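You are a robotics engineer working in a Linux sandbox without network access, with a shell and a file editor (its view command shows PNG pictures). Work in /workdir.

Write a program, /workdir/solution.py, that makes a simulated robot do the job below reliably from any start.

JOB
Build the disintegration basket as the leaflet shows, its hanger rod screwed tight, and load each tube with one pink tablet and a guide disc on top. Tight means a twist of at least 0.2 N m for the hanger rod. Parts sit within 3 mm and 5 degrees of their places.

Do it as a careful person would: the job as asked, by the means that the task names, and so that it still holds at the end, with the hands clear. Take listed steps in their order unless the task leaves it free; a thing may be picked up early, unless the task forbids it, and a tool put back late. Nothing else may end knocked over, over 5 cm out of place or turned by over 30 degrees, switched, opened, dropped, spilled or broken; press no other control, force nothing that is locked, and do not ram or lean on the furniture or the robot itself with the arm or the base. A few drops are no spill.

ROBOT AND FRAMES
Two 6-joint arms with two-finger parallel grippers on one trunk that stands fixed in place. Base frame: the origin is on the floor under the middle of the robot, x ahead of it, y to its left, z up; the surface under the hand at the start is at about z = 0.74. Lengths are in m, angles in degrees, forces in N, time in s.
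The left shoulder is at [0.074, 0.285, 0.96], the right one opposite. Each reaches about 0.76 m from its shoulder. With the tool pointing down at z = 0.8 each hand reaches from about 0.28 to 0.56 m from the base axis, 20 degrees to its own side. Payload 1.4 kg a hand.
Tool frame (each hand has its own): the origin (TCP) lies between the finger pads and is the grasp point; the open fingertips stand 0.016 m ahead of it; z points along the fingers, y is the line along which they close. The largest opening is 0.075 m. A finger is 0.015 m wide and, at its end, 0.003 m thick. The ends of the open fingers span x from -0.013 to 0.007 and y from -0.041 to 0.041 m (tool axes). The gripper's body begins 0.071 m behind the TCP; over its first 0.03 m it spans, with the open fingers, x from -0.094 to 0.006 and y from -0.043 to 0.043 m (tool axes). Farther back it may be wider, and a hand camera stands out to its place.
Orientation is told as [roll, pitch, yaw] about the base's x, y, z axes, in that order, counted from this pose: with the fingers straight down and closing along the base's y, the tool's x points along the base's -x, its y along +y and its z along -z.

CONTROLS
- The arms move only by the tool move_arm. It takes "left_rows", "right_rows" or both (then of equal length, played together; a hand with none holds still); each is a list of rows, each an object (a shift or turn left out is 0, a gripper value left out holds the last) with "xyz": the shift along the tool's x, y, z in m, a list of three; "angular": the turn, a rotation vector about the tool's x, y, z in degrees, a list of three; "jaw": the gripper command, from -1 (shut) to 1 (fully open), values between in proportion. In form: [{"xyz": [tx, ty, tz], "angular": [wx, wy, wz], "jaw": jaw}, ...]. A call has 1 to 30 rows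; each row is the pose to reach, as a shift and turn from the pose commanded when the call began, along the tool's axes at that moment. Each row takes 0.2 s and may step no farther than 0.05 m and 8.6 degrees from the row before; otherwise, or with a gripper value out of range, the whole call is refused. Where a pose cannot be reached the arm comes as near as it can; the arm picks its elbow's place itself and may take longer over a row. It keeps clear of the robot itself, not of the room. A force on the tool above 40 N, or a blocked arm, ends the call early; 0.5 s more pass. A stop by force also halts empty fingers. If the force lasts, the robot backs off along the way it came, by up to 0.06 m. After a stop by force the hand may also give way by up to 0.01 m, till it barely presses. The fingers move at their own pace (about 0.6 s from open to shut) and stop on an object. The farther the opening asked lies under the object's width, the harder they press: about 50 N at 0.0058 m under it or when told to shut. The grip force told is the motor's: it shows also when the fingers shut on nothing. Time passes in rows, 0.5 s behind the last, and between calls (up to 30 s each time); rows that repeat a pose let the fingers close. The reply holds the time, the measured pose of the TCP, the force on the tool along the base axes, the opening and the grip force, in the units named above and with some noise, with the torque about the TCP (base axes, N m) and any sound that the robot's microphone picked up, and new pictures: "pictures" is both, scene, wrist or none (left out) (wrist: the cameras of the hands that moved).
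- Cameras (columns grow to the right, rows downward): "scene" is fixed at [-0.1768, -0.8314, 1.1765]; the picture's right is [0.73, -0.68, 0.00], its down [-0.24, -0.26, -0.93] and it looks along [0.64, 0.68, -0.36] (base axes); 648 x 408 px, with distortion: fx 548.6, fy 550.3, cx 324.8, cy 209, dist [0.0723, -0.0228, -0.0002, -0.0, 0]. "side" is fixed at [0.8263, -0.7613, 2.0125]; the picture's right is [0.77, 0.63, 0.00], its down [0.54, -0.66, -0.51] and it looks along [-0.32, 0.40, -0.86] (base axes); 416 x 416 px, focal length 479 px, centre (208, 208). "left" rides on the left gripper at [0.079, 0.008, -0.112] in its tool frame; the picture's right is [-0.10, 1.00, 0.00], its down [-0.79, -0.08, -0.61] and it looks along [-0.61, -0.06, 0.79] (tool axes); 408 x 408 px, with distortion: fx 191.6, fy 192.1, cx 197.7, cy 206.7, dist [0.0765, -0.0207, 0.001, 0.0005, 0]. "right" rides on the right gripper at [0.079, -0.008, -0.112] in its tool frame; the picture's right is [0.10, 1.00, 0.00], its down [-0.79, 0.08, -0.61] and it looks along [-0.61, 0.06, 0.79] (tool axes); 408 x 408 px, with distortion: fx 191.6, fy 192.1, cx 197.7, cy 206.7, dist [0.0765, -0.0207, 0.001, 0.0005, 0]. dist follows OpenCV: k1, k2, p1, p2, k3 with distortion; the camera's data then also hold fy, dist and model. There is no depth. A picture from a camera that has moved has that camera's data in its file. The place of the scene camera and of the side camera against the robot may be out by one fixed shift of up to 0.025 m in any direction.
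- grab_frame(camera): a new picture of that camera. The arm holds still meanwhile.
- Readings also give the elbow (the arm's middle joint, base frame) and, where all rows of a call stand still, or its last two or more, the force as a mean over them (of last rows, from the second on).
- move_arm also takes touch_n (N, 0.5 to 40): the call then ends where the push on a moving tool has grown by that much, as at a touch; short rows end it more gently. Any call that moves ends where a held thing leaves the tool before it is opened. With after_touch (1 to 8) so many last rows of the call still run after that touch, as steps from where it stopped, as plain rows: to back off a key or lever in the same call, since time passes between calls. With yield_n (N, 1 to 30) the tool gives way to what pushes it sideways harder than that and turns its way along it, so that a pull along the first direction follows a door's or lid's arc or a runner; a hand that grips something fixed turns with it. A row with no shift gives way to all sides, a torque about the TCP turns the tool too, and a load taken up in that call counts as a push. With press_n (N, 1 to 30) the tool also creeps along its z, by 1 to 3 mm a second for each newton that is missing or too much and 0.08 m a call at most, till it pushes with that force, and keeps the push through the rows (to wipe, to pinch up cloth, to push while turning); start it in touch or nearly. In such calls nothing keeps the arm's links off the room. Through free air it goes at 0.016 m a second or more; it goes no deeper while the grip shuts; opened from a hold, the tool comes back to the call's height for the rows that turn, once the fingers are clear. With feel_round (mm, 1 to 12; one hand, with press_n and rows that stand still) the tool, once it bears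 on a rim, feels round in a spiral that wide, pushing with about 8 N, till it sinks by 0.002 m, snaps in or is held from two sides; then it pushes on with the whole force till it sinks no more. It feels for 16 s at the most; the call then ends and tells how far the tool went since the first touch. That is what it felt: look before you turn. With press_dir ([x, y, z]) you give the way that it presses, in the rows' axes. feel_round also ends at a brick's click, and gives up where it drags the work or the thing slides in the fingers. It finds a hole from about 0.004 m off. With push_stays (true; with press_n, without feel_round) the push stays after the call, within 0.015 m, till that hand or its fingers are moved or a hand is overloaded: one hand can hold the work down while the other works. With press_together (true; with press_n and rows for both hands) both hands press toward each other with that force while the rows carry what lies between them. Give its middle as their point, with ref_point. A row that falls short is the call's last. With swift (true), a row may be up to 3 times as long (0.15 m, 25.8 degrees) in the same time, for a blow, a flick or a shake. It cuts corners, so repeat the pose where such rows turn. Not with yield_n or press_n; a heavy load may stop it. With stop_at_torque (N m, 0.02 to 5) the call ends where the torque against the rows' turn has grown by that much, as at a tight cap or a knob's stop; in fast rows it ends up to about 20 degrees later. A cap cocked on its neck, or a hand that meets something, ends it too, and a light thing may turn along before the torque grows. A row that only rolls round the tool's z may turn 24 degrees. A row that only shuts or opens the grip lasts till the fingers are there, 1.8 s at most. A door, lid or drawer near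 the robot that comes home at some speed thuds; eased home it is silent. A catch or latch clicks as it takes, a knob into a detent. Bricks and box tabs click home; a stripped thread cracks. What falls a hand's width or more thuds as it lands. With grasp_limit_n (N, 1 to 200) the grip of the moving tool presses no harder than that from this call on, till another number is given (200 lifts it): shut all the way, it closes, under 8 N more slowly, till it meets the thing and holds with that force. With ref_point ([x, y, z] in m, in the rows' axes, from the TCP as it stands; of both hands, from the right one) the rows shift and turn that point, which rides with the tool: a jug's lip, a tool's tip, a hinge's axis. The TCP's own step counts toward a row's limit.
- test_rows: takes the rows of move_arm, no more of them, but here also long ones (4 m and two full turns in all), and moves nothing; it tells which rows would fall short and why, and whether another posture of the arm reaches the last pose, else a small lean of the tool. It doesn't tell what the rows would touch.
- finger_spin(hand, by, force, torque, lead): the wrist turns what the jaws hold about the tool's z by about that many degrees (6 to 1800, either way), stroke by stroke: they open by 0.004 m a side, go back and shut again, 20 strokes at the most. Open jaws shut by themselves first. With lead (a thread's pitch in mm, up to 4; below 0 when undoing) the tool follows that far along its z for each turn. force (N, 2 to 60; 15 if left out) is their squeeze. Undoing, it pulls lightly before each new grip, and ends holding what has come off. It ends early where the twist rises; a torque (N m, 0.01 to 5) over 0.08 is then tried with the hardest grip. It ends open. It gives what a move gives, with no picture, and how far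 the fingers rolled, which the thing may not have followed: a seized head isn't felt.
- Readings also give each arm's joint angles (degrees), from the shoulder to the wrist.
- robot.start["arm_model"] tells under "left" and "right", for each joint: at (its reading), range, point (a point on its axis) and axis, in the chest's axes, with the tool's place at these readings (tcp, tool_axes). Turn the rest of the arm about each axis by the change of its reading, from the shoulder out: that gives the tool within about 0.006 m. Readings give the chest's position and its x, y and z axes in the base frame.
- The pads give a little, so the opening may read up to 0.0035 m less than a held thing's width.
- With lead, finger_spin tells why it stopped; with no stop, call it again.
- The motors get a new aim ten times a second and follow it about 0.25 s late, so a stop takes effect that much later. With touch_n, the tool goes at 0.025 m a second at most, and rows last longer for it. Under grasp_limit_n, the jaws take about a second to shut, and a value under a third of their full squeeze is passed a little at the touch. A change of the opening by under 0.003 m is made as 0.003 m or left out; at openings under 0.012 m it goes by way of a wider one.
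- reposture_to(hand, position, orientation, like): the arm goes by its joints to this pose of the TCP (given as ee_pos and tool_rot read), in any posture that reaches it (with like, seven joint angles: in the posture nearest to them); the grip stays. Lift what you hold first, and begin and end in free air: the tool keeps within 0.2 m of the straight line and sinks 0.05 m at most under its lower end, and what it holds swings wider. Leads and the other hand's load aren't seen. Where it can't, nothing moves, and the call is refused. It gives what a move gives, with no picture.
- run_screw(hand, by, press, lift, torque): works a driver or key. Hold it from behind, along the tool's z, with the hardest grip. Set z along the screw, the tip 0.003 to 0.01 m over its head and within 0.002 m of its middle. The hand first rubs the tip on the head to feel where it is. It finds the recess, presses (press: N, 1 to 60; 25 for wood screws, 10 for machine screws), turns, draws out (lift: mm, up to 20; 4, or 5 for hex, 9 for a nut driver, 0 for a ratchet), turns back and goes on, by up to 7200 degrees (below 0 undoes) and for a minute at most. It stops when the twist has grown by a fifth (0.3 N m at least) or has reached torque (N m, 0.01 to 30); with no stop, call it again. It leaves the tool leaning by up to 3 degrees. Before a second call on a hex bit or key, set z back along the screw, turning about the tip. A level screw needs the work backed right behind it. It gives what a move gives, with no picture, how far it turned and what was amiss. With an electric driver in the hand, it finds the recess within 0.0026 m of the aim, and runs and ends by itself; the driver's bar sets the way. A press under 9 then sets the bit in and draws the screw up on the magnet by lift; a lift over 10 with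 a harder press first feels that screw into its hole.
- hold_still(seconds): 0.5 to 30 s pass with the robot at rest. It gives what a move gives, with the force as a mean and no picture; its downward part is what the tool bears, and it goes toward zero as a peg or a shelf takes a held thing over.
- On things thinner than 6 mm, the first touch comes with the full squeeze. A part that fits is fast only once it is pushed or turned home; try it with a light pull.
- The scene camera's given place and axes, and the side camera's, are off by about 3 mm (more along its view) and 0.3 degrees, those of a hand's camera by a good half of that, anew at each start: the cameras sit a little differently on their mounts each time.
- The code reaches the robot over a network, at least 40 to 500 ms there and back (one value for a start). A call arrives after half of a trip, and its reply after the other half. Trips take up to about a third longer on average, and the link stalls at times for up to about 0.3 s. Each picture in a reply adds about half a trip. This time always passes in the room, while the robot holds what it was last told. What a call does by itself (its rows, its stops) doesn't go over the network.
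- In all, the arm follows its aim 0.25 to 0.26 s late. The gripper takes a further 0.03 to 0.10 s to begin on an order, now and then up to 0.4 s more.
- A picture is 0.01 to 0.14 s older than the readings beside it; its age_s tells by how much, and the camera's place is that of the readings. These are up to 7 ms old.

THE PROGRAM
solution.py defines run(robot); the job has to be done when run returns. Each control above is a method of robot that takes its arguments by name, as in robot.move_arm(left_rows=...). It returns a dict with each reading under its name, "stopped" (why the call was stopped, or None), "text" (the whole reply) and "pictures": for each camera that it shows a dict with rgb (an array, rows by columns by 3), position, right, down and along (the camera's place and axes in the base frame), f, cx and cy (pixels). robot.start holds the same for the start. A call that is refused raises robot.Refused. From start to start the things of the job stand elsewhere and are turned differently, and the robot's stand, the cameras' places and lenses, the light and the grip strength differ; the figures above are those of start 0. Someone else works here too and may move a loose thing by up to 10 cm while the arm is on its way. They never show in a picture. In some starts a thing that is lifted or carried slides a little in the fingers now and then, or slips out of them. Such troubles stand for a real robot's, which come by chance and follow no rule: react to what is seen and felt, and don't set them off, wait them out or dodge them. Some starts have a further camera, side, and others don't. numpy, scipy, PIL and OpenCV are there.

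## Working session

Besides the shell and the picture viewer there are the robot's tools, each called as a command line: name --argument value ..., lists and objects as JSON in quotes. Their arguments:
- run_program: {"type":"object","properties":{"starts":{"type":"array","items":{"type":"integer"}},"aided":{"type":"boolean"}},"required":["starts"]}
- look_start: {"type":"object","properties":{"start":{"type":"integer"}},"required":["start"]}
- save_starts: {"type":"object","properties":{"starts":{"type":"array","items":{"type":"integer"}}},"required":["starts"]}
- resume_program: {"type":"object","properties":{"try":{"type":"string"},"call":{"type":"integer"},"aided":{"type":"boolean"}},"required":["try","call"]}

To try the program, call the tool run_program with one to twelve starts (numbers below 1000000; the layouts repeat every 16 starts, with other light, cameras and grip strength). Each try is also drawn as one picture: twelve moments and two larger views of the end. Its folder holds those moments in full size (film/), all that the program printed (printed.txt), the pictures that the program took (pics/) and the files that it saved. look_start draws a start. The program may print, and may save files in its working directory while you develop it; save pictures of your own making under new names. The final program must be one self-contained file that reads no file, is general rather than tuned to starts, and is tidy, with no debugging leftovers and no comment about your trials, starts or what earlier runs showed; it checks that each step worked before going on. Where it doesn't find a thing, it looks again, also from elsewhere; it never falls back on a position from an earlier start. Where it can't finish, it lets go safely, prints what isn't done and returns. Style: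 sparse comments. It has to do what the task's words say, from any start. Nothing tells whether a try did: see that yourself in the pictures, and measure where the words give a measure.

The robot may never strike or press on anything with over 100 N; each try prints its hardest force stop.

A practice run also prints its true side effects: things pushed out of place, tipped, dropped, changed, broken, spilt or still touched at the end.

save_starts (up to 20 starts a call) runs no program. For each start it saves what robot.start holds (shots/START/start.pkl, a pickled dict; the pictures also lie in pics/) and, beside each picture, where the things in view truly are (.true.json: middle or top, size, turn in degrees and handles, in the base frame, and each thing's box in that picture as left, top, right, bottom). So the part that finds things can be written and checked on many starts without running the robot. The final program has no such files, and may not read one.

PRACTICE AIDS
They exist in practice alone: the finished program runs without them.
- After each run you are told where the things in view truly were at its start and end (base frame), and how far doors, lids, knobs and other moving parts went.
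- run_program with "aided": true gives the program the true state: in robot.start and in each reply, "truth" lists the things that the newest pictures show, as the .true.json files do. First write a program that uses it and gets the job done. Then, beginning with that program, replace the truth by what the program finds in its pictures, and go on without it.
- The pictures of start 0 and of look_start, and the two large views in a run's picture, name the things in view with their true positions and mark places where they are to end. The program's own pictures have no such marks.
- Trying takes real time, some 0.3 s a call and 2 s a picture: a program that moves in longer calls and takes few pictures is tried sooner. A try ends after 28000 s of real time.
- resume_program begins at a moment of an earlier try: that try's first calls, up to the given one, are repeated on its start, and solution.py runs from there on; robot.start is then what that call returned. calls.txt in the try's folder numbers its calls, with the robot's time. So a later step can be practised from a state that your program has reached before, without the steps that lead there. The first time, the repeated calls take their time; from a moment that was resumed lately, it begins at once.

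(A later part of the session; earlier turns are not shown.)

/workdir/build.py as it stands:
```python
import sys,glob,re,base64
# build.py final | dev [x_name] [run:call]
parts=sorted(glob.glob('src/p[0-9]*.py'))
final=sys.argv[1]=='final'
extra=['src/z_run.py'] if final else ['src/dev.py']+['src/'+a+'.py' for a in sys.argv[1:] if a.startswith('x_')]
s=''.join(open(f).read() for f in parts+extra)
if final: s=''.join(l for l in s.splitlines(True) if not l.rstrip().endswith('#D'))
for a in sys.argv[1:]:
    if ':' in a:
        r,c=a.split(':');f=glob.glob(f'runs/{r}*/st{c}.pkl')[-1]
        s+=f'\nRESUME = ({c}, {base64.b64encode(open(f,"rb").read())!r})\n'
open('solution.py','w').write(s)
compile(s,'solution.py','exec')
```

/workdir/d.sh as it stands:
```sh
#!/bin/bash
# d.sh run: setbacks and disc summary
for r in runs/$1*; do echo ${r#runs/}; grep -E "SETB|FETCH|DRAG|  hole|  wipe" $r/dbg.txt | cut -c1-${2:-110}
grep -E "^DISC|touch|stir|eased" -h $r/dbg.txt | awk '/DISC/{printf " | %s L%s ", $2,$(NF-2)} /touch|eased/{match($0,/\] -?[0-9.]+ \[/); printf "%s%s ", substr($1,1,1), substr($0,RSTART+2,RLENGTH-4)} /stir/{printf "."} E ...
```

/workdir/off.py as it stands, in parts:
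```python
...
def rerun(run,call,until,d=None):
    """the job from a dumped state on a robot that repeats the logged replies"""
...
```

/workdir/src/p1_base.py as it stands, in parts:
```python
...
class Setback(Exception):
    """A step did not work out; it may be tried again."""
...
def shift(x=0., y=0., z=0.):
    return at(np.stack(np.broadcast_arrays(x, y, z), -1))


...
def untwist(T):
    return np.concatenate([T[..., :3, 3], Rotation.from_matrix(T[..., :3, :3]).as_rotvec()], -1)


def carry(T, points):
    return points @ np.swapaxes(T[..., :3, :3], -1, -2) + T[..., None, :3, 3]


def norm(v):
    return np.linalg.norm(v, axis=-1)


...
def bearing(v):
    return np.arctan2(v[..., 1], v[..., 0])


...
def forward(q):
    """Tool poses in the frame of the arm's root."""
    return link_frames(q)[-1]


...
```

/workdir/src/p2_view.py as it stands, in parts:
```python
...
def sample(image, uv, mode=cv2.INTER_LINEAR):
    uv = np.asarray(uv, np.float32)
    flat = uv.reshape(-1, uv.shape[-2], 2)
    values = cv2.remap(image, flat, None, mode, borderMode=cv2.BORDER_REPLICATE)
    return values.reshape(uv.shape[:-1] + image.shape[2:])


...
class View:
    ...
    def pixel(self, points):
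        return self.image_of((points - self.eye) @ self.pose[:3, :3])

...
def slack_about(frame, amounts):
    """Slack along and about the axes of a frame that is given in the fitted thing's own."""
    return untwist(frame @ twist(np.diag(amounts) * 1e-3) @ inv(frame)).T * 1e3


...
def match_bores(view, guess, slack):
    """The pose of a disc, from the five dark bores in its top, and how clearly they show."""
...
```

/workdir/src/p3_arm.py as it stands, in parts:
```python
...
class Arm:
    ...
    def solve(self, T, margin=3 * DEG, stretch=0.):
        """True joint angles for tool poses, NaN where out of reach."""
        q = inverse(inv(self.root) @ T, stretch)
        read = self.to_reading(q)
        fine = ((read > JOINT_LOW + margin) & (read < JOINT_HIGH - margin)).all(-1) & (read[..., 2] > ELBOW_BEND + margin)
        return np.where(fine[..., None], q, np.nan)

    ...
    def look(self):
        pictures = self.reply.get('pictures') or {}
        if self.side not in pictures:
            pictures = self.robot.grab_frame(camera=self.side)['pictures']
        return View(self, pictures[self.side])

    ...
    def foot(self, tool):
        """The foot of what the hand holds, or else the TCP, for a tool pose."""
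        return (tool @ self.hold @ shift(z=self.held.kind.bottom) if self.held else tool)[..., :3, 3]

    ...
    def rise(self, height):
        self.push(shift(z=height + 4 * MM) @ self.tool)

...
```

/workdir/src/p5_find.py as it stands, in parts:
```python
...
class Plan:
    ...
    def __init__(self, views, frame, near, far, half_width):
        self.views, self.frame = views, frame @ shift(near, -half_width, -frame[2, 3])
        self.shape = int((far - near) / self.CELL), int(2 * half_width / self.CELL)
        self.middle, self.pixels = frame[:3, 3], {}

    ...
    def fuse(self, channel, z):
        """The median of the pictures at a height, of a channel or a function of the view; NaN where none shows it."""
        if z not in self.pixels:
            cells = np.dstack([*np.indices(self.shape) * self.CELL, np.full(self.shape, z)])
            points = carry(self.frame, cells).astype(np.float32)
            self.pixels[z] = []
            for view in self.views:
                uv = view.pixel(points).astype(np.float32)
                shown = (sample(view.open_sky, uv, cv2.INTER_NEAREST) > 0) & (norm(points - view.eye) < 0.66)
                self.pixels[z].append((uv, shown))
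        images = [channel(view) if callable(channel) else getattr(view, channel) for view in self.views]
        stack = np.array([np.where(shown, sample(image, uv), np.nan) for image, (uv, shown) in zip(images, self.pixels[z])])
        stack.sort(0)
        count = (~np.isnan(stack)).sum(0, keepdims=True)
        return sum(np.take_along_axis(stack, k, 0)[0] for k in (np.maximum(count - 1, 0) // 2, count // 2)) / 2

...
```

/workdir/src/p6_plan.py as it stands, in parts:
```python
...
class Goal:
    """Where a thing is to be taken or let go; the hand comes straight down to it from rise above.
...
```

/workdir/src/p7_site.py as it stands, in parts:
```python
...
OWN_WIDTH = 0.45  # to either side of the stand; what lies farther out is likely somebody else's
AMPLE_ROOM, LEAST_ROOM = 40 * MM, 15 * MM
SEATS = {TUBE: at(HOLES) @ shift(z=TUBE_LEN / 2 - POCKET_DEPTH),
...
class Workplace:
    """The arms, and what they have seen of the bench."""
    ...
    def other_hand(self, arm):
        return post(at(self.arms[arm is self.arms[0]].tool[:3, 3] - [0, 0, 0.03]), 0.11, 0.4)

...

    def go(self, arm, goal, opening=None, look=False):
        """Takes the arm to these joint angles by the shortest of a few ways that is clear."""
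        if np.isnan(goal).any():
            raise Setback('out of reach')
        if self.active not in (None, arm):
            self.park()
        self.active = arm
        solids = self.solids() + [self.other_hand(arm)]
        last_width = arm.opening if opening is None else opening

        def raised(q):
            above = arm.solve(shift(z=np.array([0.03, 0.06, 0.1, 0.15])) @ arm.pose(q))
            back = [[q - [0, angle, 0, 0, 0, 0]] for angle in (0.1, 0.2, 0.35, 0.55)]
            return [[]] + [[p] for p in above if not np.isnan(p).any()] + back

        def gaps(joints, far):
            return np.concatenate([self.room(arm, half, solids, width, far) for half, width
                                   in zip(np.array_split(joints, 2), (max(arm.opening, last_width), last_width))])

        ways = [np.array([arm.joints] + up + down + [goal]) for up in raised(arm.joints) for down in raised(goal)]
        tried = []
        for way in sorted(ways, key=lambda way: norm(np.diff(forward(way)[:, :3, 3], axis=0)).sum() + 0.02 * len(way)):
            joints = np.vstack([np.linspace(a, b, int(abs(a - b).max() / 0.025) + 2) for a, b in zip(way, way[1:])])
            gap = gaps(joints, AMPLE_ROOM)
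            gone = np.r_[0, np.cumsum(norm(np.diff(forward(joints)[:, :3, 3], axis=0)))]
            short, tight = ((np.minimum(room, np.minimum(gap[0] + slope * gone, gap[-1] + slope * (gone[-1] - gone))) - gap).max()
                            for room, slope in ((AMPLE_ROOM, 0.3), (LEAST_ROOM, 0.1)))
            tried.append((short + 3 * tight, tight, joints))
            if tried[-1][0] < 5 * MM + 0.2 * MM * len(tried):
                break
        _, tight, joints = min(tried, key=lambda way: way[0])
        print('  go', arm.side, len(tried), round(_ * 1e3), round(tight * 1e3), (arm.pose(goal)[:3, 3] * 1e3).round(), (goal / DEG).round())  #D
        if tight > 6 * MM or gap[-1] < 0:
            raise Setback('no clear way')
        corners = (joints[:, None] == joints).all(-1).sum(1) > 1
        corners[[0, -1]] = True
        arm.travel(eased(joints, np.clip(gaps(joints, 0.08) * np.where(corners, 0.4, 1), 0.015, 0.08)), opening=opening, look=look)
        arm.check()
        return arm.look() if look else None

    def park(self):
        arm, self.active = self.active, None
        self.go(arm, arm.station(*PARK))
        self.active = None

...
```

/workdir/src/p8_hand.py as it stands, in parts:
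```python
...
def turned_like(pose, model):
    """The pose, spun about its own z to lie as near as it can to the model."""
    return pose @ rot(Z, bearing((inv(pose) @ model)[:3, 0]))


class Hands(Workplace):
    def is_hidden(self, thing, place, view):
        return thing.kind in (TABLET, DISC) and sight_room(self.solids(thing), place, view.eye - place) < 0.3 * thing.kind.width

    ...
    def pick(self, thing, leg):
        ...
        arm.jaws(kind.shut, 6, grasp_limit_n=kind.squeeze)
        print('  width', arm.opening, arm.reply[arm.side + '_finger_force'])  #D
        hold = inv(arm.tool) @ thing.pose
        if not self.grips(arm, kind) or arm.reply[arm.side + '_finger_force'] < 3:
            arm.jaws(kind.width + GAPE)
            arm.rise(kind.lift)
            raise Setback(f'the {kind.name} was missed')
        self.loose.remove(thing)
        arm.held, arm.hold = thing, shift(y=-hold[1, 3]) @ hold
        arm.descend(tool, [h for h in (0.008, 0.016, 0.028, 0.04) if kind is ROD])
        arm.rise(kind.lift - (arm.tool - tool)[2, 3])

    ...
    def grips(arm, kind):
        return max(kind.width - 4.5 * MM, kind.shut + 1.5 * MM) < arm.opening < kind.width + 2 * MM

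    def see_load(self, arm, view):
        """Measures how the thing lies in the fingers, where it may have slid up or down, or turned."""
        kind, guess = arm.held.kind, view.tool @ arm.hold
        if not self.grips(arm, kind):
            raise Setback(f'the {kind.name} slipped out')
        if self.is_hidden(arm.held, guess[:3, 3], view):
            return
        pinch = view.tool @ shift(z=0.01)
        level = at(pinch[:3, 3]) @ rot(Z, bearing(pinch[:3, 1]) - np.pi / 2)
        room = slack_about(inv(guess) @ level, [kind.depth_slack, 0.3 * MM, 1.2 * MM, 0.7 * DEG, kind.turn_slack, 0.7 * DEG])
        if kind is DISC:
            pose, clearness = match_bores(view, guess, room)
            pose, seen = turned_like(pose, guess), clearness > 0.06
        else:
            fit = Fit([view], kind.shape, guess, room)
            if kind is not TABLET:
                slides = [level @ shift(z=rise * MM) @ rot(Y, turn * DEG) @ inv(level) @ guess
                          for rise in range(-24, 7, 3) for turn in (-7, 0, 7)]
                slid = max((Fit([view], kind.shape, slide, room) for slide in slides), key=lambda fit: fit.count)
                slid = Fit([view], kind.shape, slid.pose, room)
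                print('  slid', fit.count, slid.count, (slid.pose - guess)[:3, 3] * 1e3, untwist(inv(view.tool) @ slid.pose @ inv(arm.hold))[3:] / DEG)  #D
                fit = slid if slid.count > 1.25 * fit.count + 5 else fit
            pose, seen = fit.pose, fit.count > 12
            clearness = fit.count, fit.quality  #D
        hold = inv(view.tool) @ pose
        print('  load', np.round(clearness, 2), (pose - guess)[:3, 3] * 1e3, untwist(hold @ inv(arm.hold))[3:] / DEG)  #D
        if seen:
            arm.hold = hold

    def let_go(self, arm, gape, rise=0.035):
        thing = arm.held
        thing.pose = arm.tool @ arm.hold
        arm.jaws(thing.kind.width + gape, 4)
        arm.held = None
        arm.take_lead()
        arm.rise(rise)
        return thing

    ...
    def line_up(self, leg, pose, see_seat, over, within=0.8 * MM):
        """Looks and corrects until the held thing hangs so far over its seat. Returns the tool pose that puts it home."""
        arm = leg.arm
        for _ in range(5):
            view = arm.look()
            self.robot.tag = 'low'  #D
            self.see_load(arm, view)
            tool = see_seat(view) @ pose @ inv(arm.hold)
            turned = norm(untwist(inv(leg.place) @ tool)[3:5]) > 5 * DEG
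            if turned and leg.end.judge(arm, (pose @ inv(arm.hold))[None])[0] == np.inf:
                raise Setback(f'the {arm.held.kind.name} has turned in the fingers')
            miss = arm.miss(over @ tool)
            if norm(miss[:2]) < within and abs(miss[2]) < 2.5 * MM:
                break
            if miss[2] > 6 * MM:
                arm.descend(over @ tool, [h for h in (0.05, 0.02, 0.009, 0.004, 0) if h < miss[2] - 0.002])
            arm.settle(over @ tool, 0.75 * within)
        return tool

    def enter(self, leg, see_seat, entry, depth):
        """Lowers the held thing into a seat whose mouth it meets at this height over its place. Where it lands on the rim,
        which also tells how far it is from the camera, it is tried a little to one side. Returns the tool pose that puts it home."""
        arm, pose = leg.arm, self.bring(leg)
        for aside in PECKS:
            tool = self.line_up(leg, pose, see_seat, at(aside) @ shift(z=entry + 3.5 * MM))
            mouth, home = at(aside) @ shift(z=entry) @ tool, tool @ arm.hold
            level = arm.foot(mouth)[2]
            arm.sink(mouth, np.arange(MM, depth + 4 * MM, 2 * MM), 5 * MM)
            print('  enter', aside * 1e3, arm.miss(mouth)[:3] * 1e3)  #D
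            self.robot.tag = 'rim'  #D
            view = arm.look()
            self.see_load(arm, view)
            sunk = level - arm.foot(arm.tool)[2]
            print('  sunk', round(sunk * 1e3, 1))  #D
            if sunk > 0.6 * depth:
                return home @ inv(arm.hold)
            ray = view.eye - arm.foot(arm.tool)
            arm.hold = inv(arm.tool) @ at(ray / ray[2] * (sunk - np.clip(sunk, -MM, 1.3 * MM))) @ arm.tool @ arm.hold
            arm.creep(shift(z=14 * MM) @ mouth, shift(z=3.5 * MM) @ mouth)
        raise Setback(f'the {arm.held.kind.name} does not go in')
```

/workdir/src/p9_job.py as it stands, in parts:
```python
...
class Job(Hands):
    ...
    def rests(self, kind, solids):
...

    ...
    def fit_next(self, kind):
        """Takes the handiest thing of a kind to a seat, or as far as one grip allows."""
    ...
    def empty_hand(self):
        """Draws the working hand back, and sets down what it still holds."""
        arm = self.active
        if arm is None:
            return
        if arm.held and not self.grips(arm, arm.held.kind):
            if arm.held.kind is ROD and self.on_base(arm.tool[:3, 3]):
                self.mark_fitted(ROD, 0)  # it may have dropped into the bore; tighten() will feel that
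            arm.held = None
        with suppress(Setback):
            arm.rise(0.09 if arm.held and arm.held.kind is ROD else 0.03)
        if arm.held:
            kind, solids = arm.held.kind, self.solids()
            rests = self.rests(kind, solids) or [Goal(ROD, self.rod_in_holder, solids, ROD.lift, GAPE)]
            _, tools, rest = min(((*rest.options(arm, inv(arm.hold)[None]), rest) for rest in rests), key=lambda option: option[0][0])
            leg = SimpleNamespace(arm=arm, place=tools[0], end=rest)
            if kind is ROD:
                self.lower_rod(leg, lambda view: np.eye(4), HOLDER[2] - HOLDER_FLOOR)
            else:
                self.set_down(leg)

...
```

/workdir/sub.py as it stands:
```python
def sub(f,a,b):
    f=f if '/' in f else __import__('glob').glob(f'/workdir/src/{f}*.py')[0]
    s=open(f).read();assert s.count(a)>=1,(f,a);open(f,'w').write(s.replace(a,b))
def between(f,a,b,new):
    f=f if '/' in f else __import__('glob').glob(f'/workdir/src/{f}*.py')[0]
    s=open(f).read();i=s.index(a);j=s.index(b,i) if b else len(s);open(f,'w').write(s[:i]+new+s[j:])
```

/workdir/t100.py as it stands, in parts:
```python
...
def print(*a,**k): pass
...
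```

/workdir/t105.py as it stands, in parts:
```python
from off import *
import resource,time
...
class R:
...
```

```bash
cd /workdir; cp -r src src_bak11; cat > e.py <<'E'
from sub import *
between('p5',"        if z not in self.pixels:","        stack.sort(0)",'''        points = carry(self.frame, np.dstack([*np.indices(self.shape) * self.CELL, np.full(self.shape, z)]))
        stack = np.empty((len(self.views), *self.shape), np.float32)
        for layer, view in zip(stack, self.views):
            uv = view.pixel(points)
            shown = (sample(view.open_sky, uv, cv2.INTER_NEAREST) > 0) & (norm(points - view.eye) < 0.66)
            layer[:] = np.where(shown, sample(channel(view) if callable(channel) else getattr(view, channel), uv), np.nan)
''')
sub('p5',"self.middle, self.pixels = frame[:3, 3], {}","self.middle = frame[:3, 3]")

between('p7',"    def go(self, arm, goal","        if tight > 6 * MM or",'''    def go(self, arm, goal, opening=None, look=False):
        """Takes the arm to these joint angles by the one of a few ways that best keeps its distance without much detour."""
        if np.isnan(goal).any():
            raise Setback('out of reach')
        if self.active not in (None, arm):
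            self.park()
        self.active = arm
        solids = self.solids() + [self.other_hand(arm)]
        last_width = arm.opening if opening is None else opening
        widths = max(arm.opening, last_width), last_width

        def raised(q):
            above = arm.solve(shift(z=np.array([0.03, 0.06, 0.1, 0.15])) @ arm.pose(q))
            return [q, *above[~np.isnan(above).any(1)], *(q - np.outer([0.1, 0.2, 0.35, 0.55], [0, 1, 0, 0, 0, 0]))]

        def gaps(joints, widths, far):
            return np.concatenate([self.room(arm, part, solids, width, far) for part, width in zip(np.array_split(joints, len(widths)), widths)])

        def piece(a, b, *widths):
            joints = np.linspace(a, b, int(abs(a - b).max() / 0.025) + 2)
            places, gap = forward(joints)[:, :3, 3], gaps(joints, widths, AMPLE_ROOM)
            steps = np.r_[0, norm(np.diff(places, axis=0))]
            cost = steps @ (DETOUR_COST + (1 - gap / AMPLE_ROOM) ** 2) + MM * steps.any()
            return SimpleNamespace(joints=joints, places=places, gap=gap, steps=steps, cost=cost)

        ups = [piece(arm.joints, q, widths[0]) for q in raised(arm.joints)]
        downs = [piece(q, goal, widths[1]) for q in raised(goal)]
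        ends = [(up.cost + down.cost + DETOUR_COST * norm(up.places[-1] - down.places[0]), up, down) for up in ups for down in downs]
        best = (np.inf,)
        _n = 0  #D
        for least_cost, up, down in sorted(ends, key=lambda pair: pair[0]):
            if least_cost > best[0] - 2 * MM:
                break
            _n += 1  #D
            way = [part for part in (up, piece(up.joints[-1], down.joints[0], *widths), down) if part.steps.any() or part not in (up, down)]
            gap, gone = np.concatenate([part.gap for part in way]), np.concatenate([part.steps for part in way]).cumsum()
            tight = (np.minimum(LEAST_ROOM, np.minimum(gap[0] + 0.1 * gone, gap[-1] + 0.1 * (gone[-1] - gone))) - gap).max()
            cost = sum(part.cost for part in way) + 10 * max(tight, 0) + (tight > 6 * MM)
            best = min(best, (cost, tight, gap, np.vstack([part.joints for part in way])), key=lambda option: option[0])
        _, tight, gap, joints = best
        print('  go', arm.side, _n, round(_ * 1e3), round(tight * 1e3), (arm.pose(goal)[:3, 3] * 1e3).round(), (goal / DEG).round())  #D
''')
sub('p7',"gaps(joints, 0.08)","gaps(joints, widths, 0.08)")
sub('p7',"AMPLE_ROOM, LEAST_ROOM = 40 * MM, 15 * MM","AMPLE_ROOM, LEAST_ROOM, DETOUR_COST = 50 * MM, 15 * MM, 0.04")
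sub('p7',"way = [part for part in (up, piece(up.joints[-1], down.joints[0], *widths), down) if part.steps.any() or part not in (up, down)]",
 "way = [up] * (up is not ups[0]) + [piece(up.joints[-1], down.joints[0], *widths)] + [down] * (down is not downs[0])")

sub('p8',"arm.held, arm.hold = thing, shift(y=-hold[1, 3]) @ hold","arm.held, arm.hold = thing, shift(y=-hold[1, 3]) @ hold @ rot(X, np.pi * (inv(hold)[2, 3] < 0))")
between('p8',"    def see_load(self","    def let_go(",'''    def has_slid(self, arm, view, level, fit, room):
        """The fit of a held thing that has slid in the fingers, if a second picture bears that out."""
        shape, guess = arm.held.kind.shape, view.tool @ arm.hold
        slides = [level @ shift(z=rise * MM) @ rot(Y, turn * DEG) @ inv(level) @ guess for rise in range(-24, 7, 3) for turn in (-7, 0, 7)]
        slid = Fit([view], shape, max((Fit([view], shape, slide, room) for slide in slides), key=lambda fit: fit.count).pose, room)
        print('  slid', fit.count, slid.count, (slid.pose - guess)[:3, 3] * 1e3, untwist(inv(view.tool) @ slid.pose @ inv(arm.hold))[3:] / DEG)  #D
        if slid.count > 1.25 * fit.count + 5:
            arm.rise(0.02)
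            other = arm.look()
            counts = [Fit([other], shape, other.tool @ inv(view.tool) @ pose, room).count for pose in (fit.pose, slid.pose)]
            print('  SLID?', counts)  #D
            return slid if counts[1] > 1.15 * counts[0] else None

    def see_load(self, arm, view, may_slide=True):
        """Measures how the thing lies in the fingers, where it may have slid up or down, or turned."""
        kind, guess = arm.held.kind, view.tool @ arm.hold
        if not self.grips(arm, kind):
            raise Setback(f'the {kind.name} slipped out')
        if self.is_hidden(arm.held, guess[:3, 3], view):
            return
        pinch = view.tool @ shift(z=0.01)
        level = at(pinch[:3, 3]) @ rot(Z, bearing(pinch[:3, 1]) - np.pi / 2)
        room = slack_about(inv(guess) @ level, [kind.depth_slack, 0.3 * MM, 1.2 * MM, 0.7 * DEG, kind.turn_slack, 0.7 * DEG])
        if kind is DISC:
            pose, clearness = match_bores(view, guess, room)
            pose, seen = turned_like(pose, guess), clearness > 0.06
        else:
            fit = Fit([view], kind.shape, guess, room)
            if may_slide and kind is not TABLET:
                fit = self.has_slid(arm, view, level, fit, room) or fit
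            pose, seen = fit.pose, fit.count > 12
            clearness = fit.count, fit.quality  #D
        hold = inv(view.tool) @ pose
        print('  load', np.round(clearness, 2), (pose - guess)[:3, 3] * 1e3, untwist(hold @ inv(arm.hold))[3:] / DEG)  #D
        if seen:
            arm.hold = hold

''')
sub('p8','has_slid','see_slide')
sub('p8',"            self.see_load(arm, view)\n            sunk","            self.see_load(arm, view, may_slide=False)\n            sunk")
sub('p8',"""            ray = view.eye - arm.foot(arm.tool)
""","""            if sunk < -12 * MM:
                break
            ray = view.eye - arm.foot(arm.tool)
""")
sub('p8',"at(ray / ray[2] * (sunk - np.clip(sunk, -MM, 1.3 * MM)))","at(ray / max(ray[2], 0.05) * (sunk - np.clip(sunk, -MM, 1.3 * MM)))")
between('p9',"            rests = self.rests(kind, solids) or","            leg = SimpleNamespace(arm=arm, place=tools[0]",'''            origin = Goal(kind, self.rod_in_holder if kind is ROD else arm.held.pose, solids, kind.lift, GAPE)
            options = [(*rest.options(arm, inv(arm.hold)[None]), rest) for rest in [origin] + self.rests(kind, solids)]
            _, tools, rest = min(options, key=lambda option: option[0][0] + 20 * (option[2] is origin))
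''')
E
python3 e.py; python3 t105.py 2>&1 | cut -c1-220 | grep MB
```

```text
cal 216 MB 3.2
tube 303 MB 7.8
top plate 328 MB 8.6
rod 328 MB 11.3
disc 328 MB 12.9
tablet 328 MB 14.9
stock 369 MB 29.7
```

```bash
cd /workdir; cat > t106.py <<'E'
from off import *
import off,time
job=rerun('044_start123',228,242)
orig=Arm.travel
def travel(s,w,**k):
    T=s.pose(np.array(w));sol=job.solids()
    print('rows',len(w),'z',(T[:,2,3]*1e3).round(),'\n gap',(job.room(s,np.array(w),sol,s.opening,0.08)*1e3).round())
    return orig(s,w,**k)
Arm.travel=travel
g=Workplace.go
def go(s,*a,**k):
    t=time.process_time()
    try: return g(s,*a,**k)
    finally: print('time',round(time.process_time()-t,2))
Workplace.go=go
try: job.fit_next(TUBE)
except Stop: pass
E
python3 t106.py 2>&1 | grep -v glide | cut -c1-220
```

```text
TUBE 2 [621.4    8.4  778.84] ('left', 6.4, True, 40, 40) call 228
  go left 9 22 0 [616.  11. 857.] [-27.  66.  38.  36.   2.   3.]
rows 14 z [879. 902. 913. 909. 905. 900. 897. 893. 890. 888. 885. 874. 864. 857.] 
 gap [25. 48. 58. 55. 50. 47. 45. 51. 56. 55. 51. 41. 31. 24.]
time 0.25
  sight tube 0.61 60 [0.94 0.44 0.55] 2.7
  sight tube 0.67 66 [-0.49  0.3  -0.77] 1.6
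  tips 65.3525520148423 [ 0.89  0.36 -0.99]
  width 0.025 21.5
  go left 10 25 0 [474. -80. 932.] [-39.  44.  60.  38.  14.  17.]
rows 13 z [874. 903. 945. 978. 975. 971. 967. 965. 963. 961. 951. 940. 932.] 
 gap [52. 80. 80. 80. 80. 56. 48. 46. 44. 42. 33. 22. 14.]
time 0.21
  slid 49 48 [-0.39 -0.7  -1.1 ] [ 0.72 -0.62 -0.61]
  load [49.   0.6] [-0.38 -0.6  -1.02] [ 0.63 -0.55 -0.55]
  lower plate 0.85 69 [-0.46  0.44  0.64] [ 0.03 -0.04  0.1 ]
```

```bash
cd /workdir; python3 build.py dev
```

```text
(no output)
```

run_program --starts '[120,123,124,125,128,131]' --aided true

```text
start 120: the program ran to its end; ended at 2029 s after 953 calls; force stops 0; side effects: none; picture: runs/049_start120/film.png
truly, at the start (base frame, m): basket tube middle [0.602, 0.023, 0.779], turned 87.0 degrees; pink test tablet middle [0.603, -0.041, 0.743], turned -116.0 degrees; guide disc middle [0.42, -0.179, 0.759], turned -77.0 degrees; basket tube middle [0.536, 0.042, 0.779], turned 55.0 degrees; pink test tablet middle [0.409, 0.082, 0.743], turned -153.0 degrees; guide disc middle [0.43, -0.224, 0.759], turned -77.0 degrees; basket tube middle [0.359, -0.061, 0.779], turned -124.0 degrees; pink test tablet middle [0.418, -0.011, 0.743], turned 31.0 degrees; guide disc middle [0.441, -0.268, 0.759], turned -77.0 degrees; basket tube middle [0.346, 0.042, 0.779], turned -104.0 degrees; pink test tablet middle [0.323, -0.323, 0.743], turned -47.0 degrees; guide disc middle [0.451, -0.313, 0.759], turned -77.0 degrees; basket tube middle [0.35, -0.009, 0.779], turned -104.0 degrees; pink test tablet middle [0.593, -0.436, 0.743], turned 33.0 degrees; guide disc middle [0.462, -0.358, 0.759], turned -77.0 degrees; basket tube middle [0.634, 0.107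, 0.779], turned 22.0 degrees
truly, at the end (base frame, m): basket tube middle [0.472, -0.045, 0.799], turned 86.0 degrees; pink test tablet middle [0.501, -0.091, 0.763], turned -45.0 degrees; guide disc middle [0.474, -0.077, 0.771], turned -72.0 degrees; basket tube middle [0.5, -0.091, 0.799], turned 55.0 degrees; pink test tablet middle [0.474, -0.075, 0.763], turned -170.0 degrees; guide disc middle [0.5, -0.03, 0.771], turned 42.0 degrees; basket tube middle [0.527, -0.075, 0.799], turned -134.0 degrees; pink test tablet middle [0.474, -0.046, 0.763], turned 2.0 degrees; guide disc middle [0.5, -0.091, 0.771], turned -132.0 degrees; basket tube middle [0.5, -0.029, 0.799], turned -94.0 degrees; pink test tablet middle [0.528, -0.077, 0.763], turned -26.0 degrees; guide disc middle [0.526, -0.076, 0.771], turned -76.0 degrees; basket tube middle [0.526, -0.044, 0.799], turned -76.0 degrees; guide disc middle [0.472, -0.045, 0.771], turned -93.0 degrees; basket tube middle [0.474, -0.076, 0.799], turned -18.0 degrees; guide disc middle [0.527, -0.044, 0.771], turned -30.0 degrees
undone []

start 123: the program ran to its end; ended at 1693 s after 849 calls; force stops 0; side effects: none; picture: runs/049_start123/film.png
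truly, at the start (base frame, m): basket tube middle [0.617, 0.264, 0.779], turned -51.0 degrees; pink test tablet middle [0.47, -0.287, 0.743], turned -146.0 degrees; guide disc middle [0.38, -0.237, 0.759], turned -83.0 degrees; basket tube middle [0.617, 0.018, 0.779], turned 155.0 degrees; pink test tablet middle [0.64, -0.048, 0.743], turned 170.0 degrees; guide disc middle [0.386, -0.283, 0.759], turned -83.0 degrees; basket tube middle [0.334, -0.024, 0.779], turned 90.0 degrees; pink test tablet middle [0.479, -0.401, 0.743], turned 19.0 degrees; guide disc middle [0.391, -0.329, 0.759], turned -83.0 degrees; basket tube middle [0.404, 0.044, 0.779], turned -82.0 degrees; pink test tablet middle [0.393, -0.095, 0.743], turned 155.0 degrees; guide disc middle [0.396, -0.375, 0.759], turned -83.0 degrees; basket tube middle [0.535, 0.05, 0.779], turned -64.0 degrees; pink test tablet middle [0.451, -0.146, 0.743], turned -105.0 degrees; guide disc middle [0.401, -0.42, 0.759], turned -83.0 degrees; basket tube middle [0.47, 0.04, 0.779], turned -76.0 degrees
truly, at the end (base frame, m): basket tube middle [0.474, -0.044, 0.799], turned -40.0 degrees; pink test tablet middle [0.527, -0.044, 0.763], turned -117.0 degrees; guide disc middle [0.473, -0.075, 0.771], turned -63.0 degrees; basket tube middle [0.474, -0.075, 0.799], turned 124.0 degrees; guide disc middle [0.473, -0.045, 0.771], turned -127.0 degrees; basket tube middle [0.526, -0.075, 0.799], turned 80.0 degrees; pink test tablet middle [0.501, -0.026, 0.763], turned 101.0 degrees; guide disc middle [0.5, -0.09, 0.771], turned -153.0 degrees; basket tube middle [0.527, -0.044, 0.799], turned -43.0 degrees; guide disc middle [0.527, -0.075, 0.771], turned -69.0 degrees; basket tube middle [0.5, -0.091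, 0.799], turned -74.0 degrees; pink test tablet middle [0.501, -0.09, 0.763], turned -95.0 degrees; guide disc middle [0.527, -0.044, 0.771], turned -35.0 degrees; basket tube middle [0.5, -0.029, 0.799], turned -76.0 degrees; guide disc middle [0.5, -0.029, 0.771], turned -5.0 degrees; top plate middle [0.5, -0.06, 0.845], turned -90.0 degrees
undone []

start 124: the program ran to its end; ended at 1846 s after 912 calls; force stops 0; side effects: none; picture: runs/049_start124/film.png
truly, at the start (base frame, m): basket tube middle [0.545, 0.225, 0.753], turned 174.0 degrees; pink test tablet middle [0.56, -0.064, 0.743], turned -121.0 degrees; guide disc middle [0.43, -0.283, 0.759], turned -87.0 degrees; basket tube middle [0.298, -0.114, 0.779], turned -154.0 degrees; pink test tablet middle [0.336, -0.183, 0.743], turned -15.0 degrees; guide disc middle [0.433, -0.329, 0.759], turned -87.0 degrees; basket tube middle [0.329, -0.04, 0.779], turned 74.0 degrees; pink test tablet middle [0.272, -0.041, 0.743], turned 34.0 degrees; guide disc middle [0.435, -0.375, 0.759], turned -87.0 degrees; basket tube middle [0.26, 0.008, 0.779], turned 50.0 degrees; pink test tablet middle [0.287, -0.453, 0.743], turned -162.0 degrees; guide disc middle [0.438, -0.421, 0.759], turned -87.0 degrees; basket tube middle [0.54, 0.033, 0.787], turned 106.0 degrees; pink test tablet middle [0.499, -0.22, 0.743], turned 111.0 degrees; guide disc middle [0.44, -0.467, 0.759], turned -87.0 degrees; basket tube middle [0.373, 0.05, 0.779], turned 139.0 degrees
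truly, at the end (base frame, m): basket tube middle [0.45, -0.141, 0.799], turned 125.0 degrees; pink test tablet middle [0.423, -0.095, 0.763], turned -91.0 degrees; guide disc middle [0.477, -0.126, 0.771], turned -87.0 degrees; basket tube middle [0.477, -0.094, 0.799], turned -119.0 degrees; pink test tablet middle [0.479, -0.095, 0.763], turned -5.0 degrees; guide disc middle [0.45, -0.141, 0.771], turned -131.0 degrees; basket tube middle [0.477, -0.126, 0.799], turned 55.0 degrees; pink test tablet middle [0.477, -0.125, 0.763], turned -46.0 degrees; guide disc middle [0.424, -0.125, 0.771], turned -40.0 degrees; basket tube middle [0.424, -0.095, 0.799], turned 0.0 degrees; pink test tablet middle [0.451, -0.08, 0.763], turned -40.0 degrees; guide disc middle [0.477, -0.094, 0.771], turned -4.0 degrees; basket tube middle [0.423, -0.126, 0.799], turned 45.0 degrees; pink test tablet middle [0.425, -0.124, 0.763], turned 122.0 degrees; guide disc middle [0.451, -0.079, 0.771], turned 62.0 degrees; basket tube middle [0.45, -0.08, 0.799], turned 150.0 degrees
undone []

start 125: the program ran to its end; ended at 2406 s after 1030 calls; force stops 0; side effects: none; picture: runs/049_start125/film.png
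truly, at the start (base frame, m): basket tube middle [0.471, 0.216, 0.753], turned 108.0 degrees; guide disc middle [0.508, -0.092, 0.759], turned -108.0 degrees; basket tube middle [0.419, 0.148, 0.753], turned 90.0 degrees; pink test tablet middle [0.678, 0.042, 0.743], turned -140.0 degrees; guide disc middle [0.494, -0.136, 0.759], turned -108.0 degrees; basket tube middle [0.708, 0.458, 0.779], turned 160.0 degrees; pink test tablet middle [0.385, 0.016, 0.743], turned -55.0 degrees; guide disc middle [0.479, -0.18, 0.759], turned -108.0 degrees; basket tube middle [0.426, 0.233, 0.779], turned 99.0 degrees; pink test tablet middle [0.437, 0.096, 0.743], turned -103.0 degrees; guide disc middle [0.465, -0.224, 0.759], turned -108.0 degrees; basket tube middle [0.384, 0.069, 0.779], turned -24.0 degrees; pink test tablet middle [0.666, 0.093, 0.743], turned 16.0 degrees; guide disc middle [0.451, -0.267, 0.759], turned -108.0 degrees; basket tube middle [0.621, 0.494, 0.779], turned 52.0 degrees; pink test tablet middle [0.637, -0.005, 0.743], turned -175.0 degrees
truly, at the end (base frame, m): basket tube middle [0.551, 0.121, 0.799], turned -35.0 degrees; pink test tablet middle [0.577, 0.075, 0.763], turned -105.0 degrees; guide disc middle [0.523, 0.105, 0.771], turned -120.0 degrees; basket tube middle [0.55, 0.059, 0.799], turned -5.0 degrees; guide disc middle [0.55, 0.121, 0.771], turned -147.0 degrees; basket tube middle [0.523, 0.075, 0.799], turned 81.0 degrees; guide disc middle [0.577, 0.105, 0.771], turned -121.0 degrees; basket tube middle [0.577, 0.106, 0.799], turned 89.0 degrees; guide disc middle [0.523, 0.075, 0.771], turned -88.0 degrees; basket tube middle [0.577, 0.075, 0.799], turned -53.0 degrees; guide disc middle [0.551, 0.059, 0.771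], turned -49.0 degrees; basket tube middle [0.523, 0.106, 0.799], turned 11.0 degrees; guide disc middle [0.577, 0.075, 0.771], turned -37.0 degrees; top plate middle [0.55, 0.09, 0.845], turned 150.0 degrees; hanger rod middle [0.55, 0.09, 0.83], turned -117.0 degrees; collection cup middle [0.4, 0.626, 0.746], turned -90.0 degrees
undone []

start 128: the program ran to its end; ended at 2226 s after 1202 calls; force stops 0; side effects: none; picture: runs/049_start128/film.png
truly, at the start (base frame, m): basket tube middle [0.68, 0.086, 0.779], turned 146.0 degrees; guide disc middle [0.542, -0.288, 0.759], turned -98.0 degrees; basket tube middle [0.439, -0.025, 0.779], turned 42.0 degrees; pink test tablet middle [0.368, -0.539, 0.743], turned -32.0 degrees; guide disc middle [0.536, -0.334, 0.759], turned -98.0 degrees; basket tube middle [0.34, -0.152, 0.779], turned 23.0 degrees; pink test tablet middle [0.504, -0.211, 0.743], turned -119.0 degrees; guide disc middle [0.529, -0.379, 0.759], turned -98.0 degrees; basket tube middle [0.628, 0.224, 0.779], turned -88.0 degrees; pink test tablet middle [0.573, -0.21, 0.743], turned 88.0 degrees; guide disc middle [0.523, -0.425, 0.759], turned -98.0 degrees; basket tube middle [0.448, 0.175, 0.753], turned -107.0 degrees; pink test tablet middle [0.404, -0.155, 0.743], turned 12.0 degrees; guide disc middle [0.517, -0.47, 0.759], turned -98.0 degrees; basket tube middle [0.554, 0.061, 0.787], turned 120.0 degrees; pink test tablet middle [0.652, -0.202, 0.743], turned 77.0 degrees
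truly, at the end (base frame, m): basket tube middle [0.55, -0.079, 0.799], turned 155.0 degrees; pink test tablet middle [0.579, -0.123, 0.763], turned -66.0 degrees; guide disc middle [0.577, -0.094, 0.771], turned -69.0 degrees; basket tube middle [0.577, -0.094, 0.799], turned 60.0 degrees; guide disc middle [0.55, -0.14, 0.771], turned -1.0 degrees; basket tube middle [0.577, -0.125, 0.799], turned 9.0 degrees; pink test tablet middle [0.552, -0.145, 0.763], turned -139.0 degrees; guide disc middle [0.523, -0.125, 0.771], turned -58.0 degrees; basket tube middle [0.524, -0.094, 0.799], turned -151.0 degrees; pink test tablet middle [0.523, -0.093, 0.763], turned 107.0 degrees; guide disc middle [0.524, -0.095, 0.771], turned -107.0 degrees; basket tube middle [0.55, -0.141, 0.799], turned 135.0 degrees; guide disc middle [0.577, -0.126, 0.771], turned -99.0 degrees; basket tube middle [0.523, -0.125, 0.799], turned 99.0 degrees; guide disc middle [0.55, -0.079, 0.771], turned -4.0 degrees; top plate middle [0.55, -0.11, 0.845], turned -30.0 degrees
undone []

start 131: the program ran to its end; ended at 1637 s after 811 calls; force stops 0; side effects: none; picture: runs/049_start131/film.png
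truly, at the start (base frame, m): basket tube middle [0.599, 0.355, 0.779], turned -152.0 degrees; pink test tablet middle [0.311, 0.127, 0.743], turned -34.0 degrees; guide disc middle [0.381, -0.206, 0.759], turned -88.0 degrees; basket tube middle [0.271, 0.078, 0.779], turned -8.0 degrees; pink test tablet middle [0.499, -0.454, 0.743], turned -50.0 degrees; guide disc middle [0.382, -0.252, 0.759], turned -88.0 degrees; basket tube middle [0.576, -0.006, 0.779], turned -153.0 degrees; pink test tablet middle [0.495, -0.403, 0.743], turned -1.0 degrees; guide disc middle [0.383, -0.298, 0.759], turned -88.0 degrees; basket tube middle [0.586, 0.138, 0.753], turned 88.0 degrees; pink test tablet middle [0.56, -0.116, 0.743], turned -83.0 degrees; guide disc middle [0.384, -0.344, 0.759], turned -88.0 degrees; basket tube middle [0.525, 0.267, 0.787], turned -158.0 degrees; pink test tablet middle [0.459, -0.27, 0.743], turned -175.0 degrees; guide disc middle [0.386, -0.39, 0.759], turned -88.0 degrees; basket tube middle [0.478, 0.047, 0.779], turned -69.0 degrees
truly, at the end (base frame, m): basket tube middle [0.449, -0.091, 0.799], turned -154.0 degrees; guide disc middle [0.422, -0.077, 0.771], turned -74.0 degrees; basket tube middle [0.476, -0.045, 0.799], turned 0.0 degrees; guide disc middle [0.449, -0.092, 0.771], turned -150.0 degrees; basket tube middle [0.424, -0.044, 0.799], turned -154.0 degrees; guide disc middle [0.451, -0.03, 0.771], turned 35.0 degrees; basket tube middle [0.423, -0.076, 0.799], turned -148.0 degrees; guide disc middle [0.477, -0.076, 0.771], turned -69.0 degrees; basket tube middle [0.45, -0.03, 0.799], turned -179.0 degrees; guide disc middle [0.423, -0.044, 0.771], turned 39.0 degrees; basket tube middle [0.476, -0.076,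 0.799], turned -79.0 degrees; guide disc middle [0.476, -0.045, 0.771], turned -19.0 degrees; top plate middle [0.45, -0.06, 0.845], turned -30.0 degrees; hanger rod middle [0.45, -0.06, 0.83], turned -107.0 degrees; collection cup middle [0.3, 0.476, 0.746], turned -90.0 degrees; tablet board middle [0.354, -0.321, 0.747], turned -88.0 degrees
undone []
```

```bash
cd /workdir; ./d.sh 049 2>&1 | cut -c1-200 | head -50; grep -c "SLID?" runs/049*/dbg.txt; grep -h "SLID?" -B1 runs/049*/dbg.txt | head
```

```text
049_start120
  wipe [-4.92  1.11 -9.68] [-0.9   0.44 -0.  ] [3.8, 0.6, -0.2]
  wipe [ 3.77  1.31 -3.14] [ 0.91  0.41 -0.  ] [-4.0, -1.2, 1.0]
 | 2 L30) t3.9 ..e-0.1  | 3 L0) t4.2 .....e0.2  | 1 L30) t3.4 ..e-0.5  | 0 L0) t1.1 ..e-0.5  | 4 L15) t4.8 ....e2.8  | 5 L20) t3.1 ...e-0.5 
049_start123
 | 2 L30) t3.7 ..e0.3  | 3 L0) t3.1 ...e1.0  | 1 L30) t3.1 ..e0.3  | 4 L15) t2.3 ..e0.0  | 5 L20) t1.8 ..e0.5  | 0 L15) t3.5 ...e1.1 
049_start124
SETBACK the tube is not in its place call 78
 | 4 L0) t5.3 ....e-0.1  | 3 L0) t3.4 ..e-0.5  | 2 L30) t3.2 ..e-0.5  | 5 L0) t2.1 ..e0.7  | 0 L0) t3.7 ..e-0.2  | 1 L30) t4.9 ..e-0.8 
049_start125
FETCH tablet [687.07  42.35 743.01] ('left', 15.1, 46, 46) call 55
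SETBACK the tube is not where it was call 311
  wipe [ 2.84 -3.34 -5.59] [ 0.34 -0.94 -0.  ] [7.5, -0.7, 1.1]
 | 1 L30) t4.2 ..e-0.6  | 2 L35) t3.3 ...e-0.0  | 0 L35) t7.8 ....e0.4  | 3 L43) t4.8 ...e0.6  | 5 L38) t-0.0 ..e-0.4  | 4 L48) t3.9 ..e0.5 
049_start128
 | 2 L30) t4.2 ..e-0.3  | 1 L28) t4.5 ......t3.8 ..e-0.1  | 3 L28) t0.3 ..e-0.8  | 5 L25) t4.8 ...e0.6  | 4 L23) t1.9 ..e-0.2  | 0 L20) t1.8 ..e1.0 
049_start131
  wipe [ 7.99  4.54 -3.68] [ 0.83  0.56 -0.  ] [-4.0, -1.7, -0.8]
 | 3 L0) t3.6 ..e-0.7  | 4 L0) t3.2 ....e-0.5  | 0 L0) t1.9 ..e-2.4  | 2 L30) t3.5 ..e-0.5  | 1 L0) t0.3 ..e-1.3  | 5 L8) t0.7 ..e-0.5 
runs/049_start120/dbg.txt:1
runs/049_start123/dbg.txt:0
runs/049_start124/dbg.txt:1
runs/049_start125/dbg.txt:1
runs/049_start128/dbg.txt:1
runs/049_start131/dbg.txt:0
   glide [-0.44 -0.03 -2.88 -0.09  0.18  0.04] lead [ 6.9   5.22 10.    1.08 -1.61  0.13] 0.1 [-1.2, 0.3, -3.3] 
  SLID? [92, 116]
--
   glide [-1.46 -0.14 -5.31 -0.24  0.44  0.06] lead [ 4.26  5.53  6.93  0.9  -1.69  0.17] 0.3 [-0.1, 0.2, -2.3] 
  SLID? [87, 115]
--
   glide [-0.86 -0.54 -8.47 -0.31  0.39 -0.05] lead [ 8.02  5.75 15.24  1.82 -2.15  0.09] 0.05 [-0.8, -0.1, -3.2] 
  SLID? [84, 114]
--
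   glide [-0.99 -0.85 -6.16 -0.13  0.17 -0.16] lead [ 7.61  4.23  7.08  0.78 -1.97 -0.19] 0.2 [1.1, 0.9, -3.3] 
```

View /workdir/runs/049_start128/film.png

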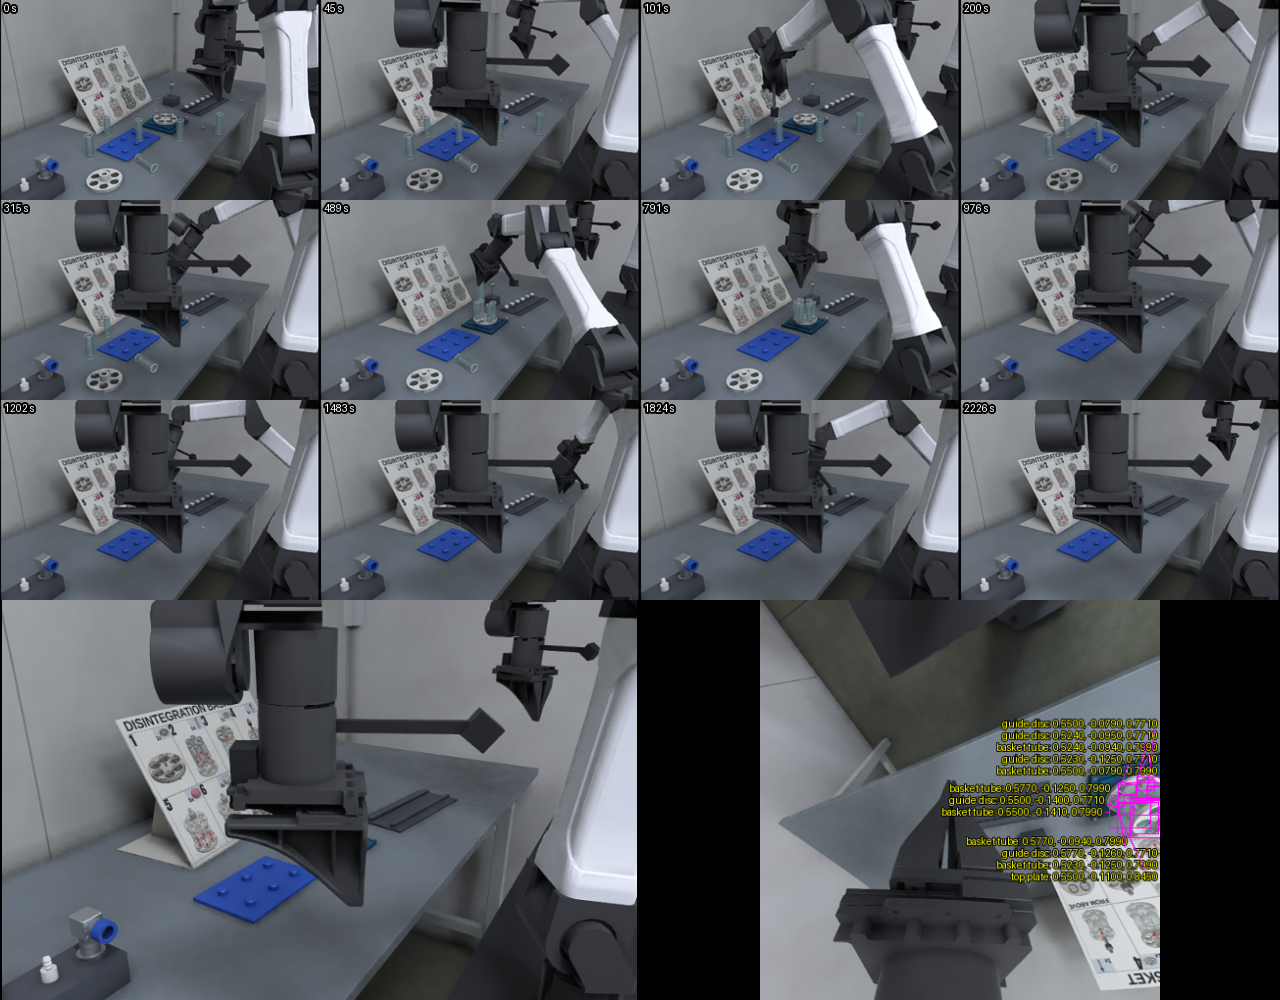

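```bash
cd /workdir; for r in 120 124 125 128; do echo == $r; grep -v glide runs/049_start$r/dbg.txt | grep -B3 -A12 "SLID?" | cut -c1-130; done
```

```text
== 120
  load [93.    0.72] [-0.21 -0.1  -0.52] [ 0.11  1.53 -0.1 ]
  top plate 0.81 167 [0.54 0.83 0.27] [-0.08  0.02  0.56]
  slid 84 114 [1.23 0.94 0.57] [-0.04 -6.98  0.02]
  SLID? [92, 116]
  load [114.    0.9] [1.23 0.94 0.57] [-0.04 -6.98  0.02]
  top plate 0.81 161 [0.72 0.59 0.39] [-0.07 -0.02  0.5 ]
  enter [-0.  0.  0.] [ -0.11  -0.42 -12.24]
  load [99.    0.77] [-0.17 -0.13  0.01] [ 0.08  1.27 -0.05]
  sunk 12.2
  stud [ 1.36 -0.56  4.83] 13.6
DUMP 462
  go right 9 21 0 [493. -65. 921.] [ 28.  52.  42.  76. -11. -46.]
  top plate 0.68 143 [ 0.15  0.53 -0.22] [-0.04 -0.01  0.05]
STROKE 0 0.0248 [-0.13, 0.02, 0.05] 0.6652208643812552
STROKE 1 0.0246 [-0.21, 0.16, 0.02] 4.030124475185137
STROKE 2 0.0244 [-0.06, -0.09, 0.03] 1.0072042081464838
== 124
  load [93.    0.72] [-0.03 -0.16 -0.14] [-0.11  0.89  0.11]
  top plate 0.79 158 [ 0.59 -0.37 -0.04] [-0.    0.01  0.16]
  slid 87 115 [0.69 0.76 0.97] [ 0.09 -6.9  -0.07]
  SLID? [87, 115]
  load [115.     0.91] [0.69 0.76 0.97] [ 0.09 -6.9  -0.07]
  top plate 0.76 149 [ 0.89 -0.84 -0.  ] [-0.01  0.   -0.05]
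  enter [-1.29 -0.23  0.  ] [  0.72   0.33 -10.11]
  load [106.     0.84] [0.16 0.09 0.06] [-0.08 -1.2   0.06]
  sunk 10.0
  stud [0.91 0.34 4.93] 13.6
DUMP 482
  go right 9 20 0 [ 443. -107.  921.] [ 28.  38.  67.  68.  -7. -41.]
  top plate 0.63 132 [ 0.29 -0.19 -0.06] [-0.   -0.03  0.08]
STROKE 0 0.0248 [0.03, 0.18, 0.07] -0.7769698236913536
STROKE 1 0.0248 [0.13, 0.05, 0.05] -2.44336159638614
STROKE 2 0.0248 [0.03, 0.11, 0.05] 0.6392434290497517
== 125
  load [90.    0.69] [-0.16 -0.16 -0.22] [ 0.1   1.52 -0.12]
  top plate 0.9 113 [ 0.33 -1.04  0.41] [ 0.11 -0.01 -0.42]
  slid 86 115 [0.83 0.74 1.2 ] [-0.55 -7.6   0.58]
  SLID? [84, 114]
  load [115.     0.88] [0.83 0.74 1.2 ] [-0.55 -7.6   0.58]
  top plate 0.9 97 [-0.51  0.1   0.3 ] [ 0.16  0.   -0.47]
  enter [-0.  0.  0.] [ -1.07  -0.93 -12.18]
  load [96.    0.73] [0.03 0.12 0.15] [-0.01 -0.51  0.  ]
  sunk 12.0
  stud [ 1.01 -0.63 33.28] 14.7
DUMP 540
  go right 8 30 -19 [ 236. -400. 1000.] [-30.  -5. 106.  80.   0.   0.]
  go left 7 32 0 [554.  88. 920.] [-27.  53.  43.  62. -21. -43.]
  top plate 0.75 151 [-0.13  0.19 -0.88] [-0.11  0.13  0.09]
STROKE 0 0.0245 [-0.15, 0.06, 0.04] 1.733637063028426
STROKE 1 0.0245 [-0.11, 0.01, 0.04] -0.24541906500186172
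== 128
  load [105.     0.78] [-0.06 -0.02 -0.12] [ 0.13  0.39 -0.12]
  sunk 0.0
  slid 94 124 [1.78 0.85 0.53] [-0.06 -7.35  0.07]
  SLID? [87, 121]
  load [124.     0.95] [1.78 0.85 0.53] [-0.06 -7.35  0.07]
  top plate 0.84 162 [ 1.21 -0.06  0.15] [-0.17  0.04 -0.86]
  slid 123 123 [-0.02 -0.02  0.02] [ 0.05  0.08 -0.04]
  load [123.     0.94] [-0.02 -0.02  0.01] [ 0.05  0.08 -0.03]
  top plate 0.81 168 [1.1  0.1  0.29] [-0.08  0.06 -0.75]
  enter [ 1.23 -0.78  0.  ] [  0.27   0.36 -15.2 ]
  load [108.     0.82] [ 0.13  0.04 -0.08] [ 0.02 -0.61 -0.01]
  sunk 15.3
  stud [ 2.22 -0.15  3.17] 13.0
DUMP 676
  go right 5 16 1 [ 545. -117.  920.] [ 18.  49.  49.  65. -18. -44.]
  top plate 0.78 159 [ 0.16 -0.28 -0.84] [ 0.02  0.08 -0.27]
```

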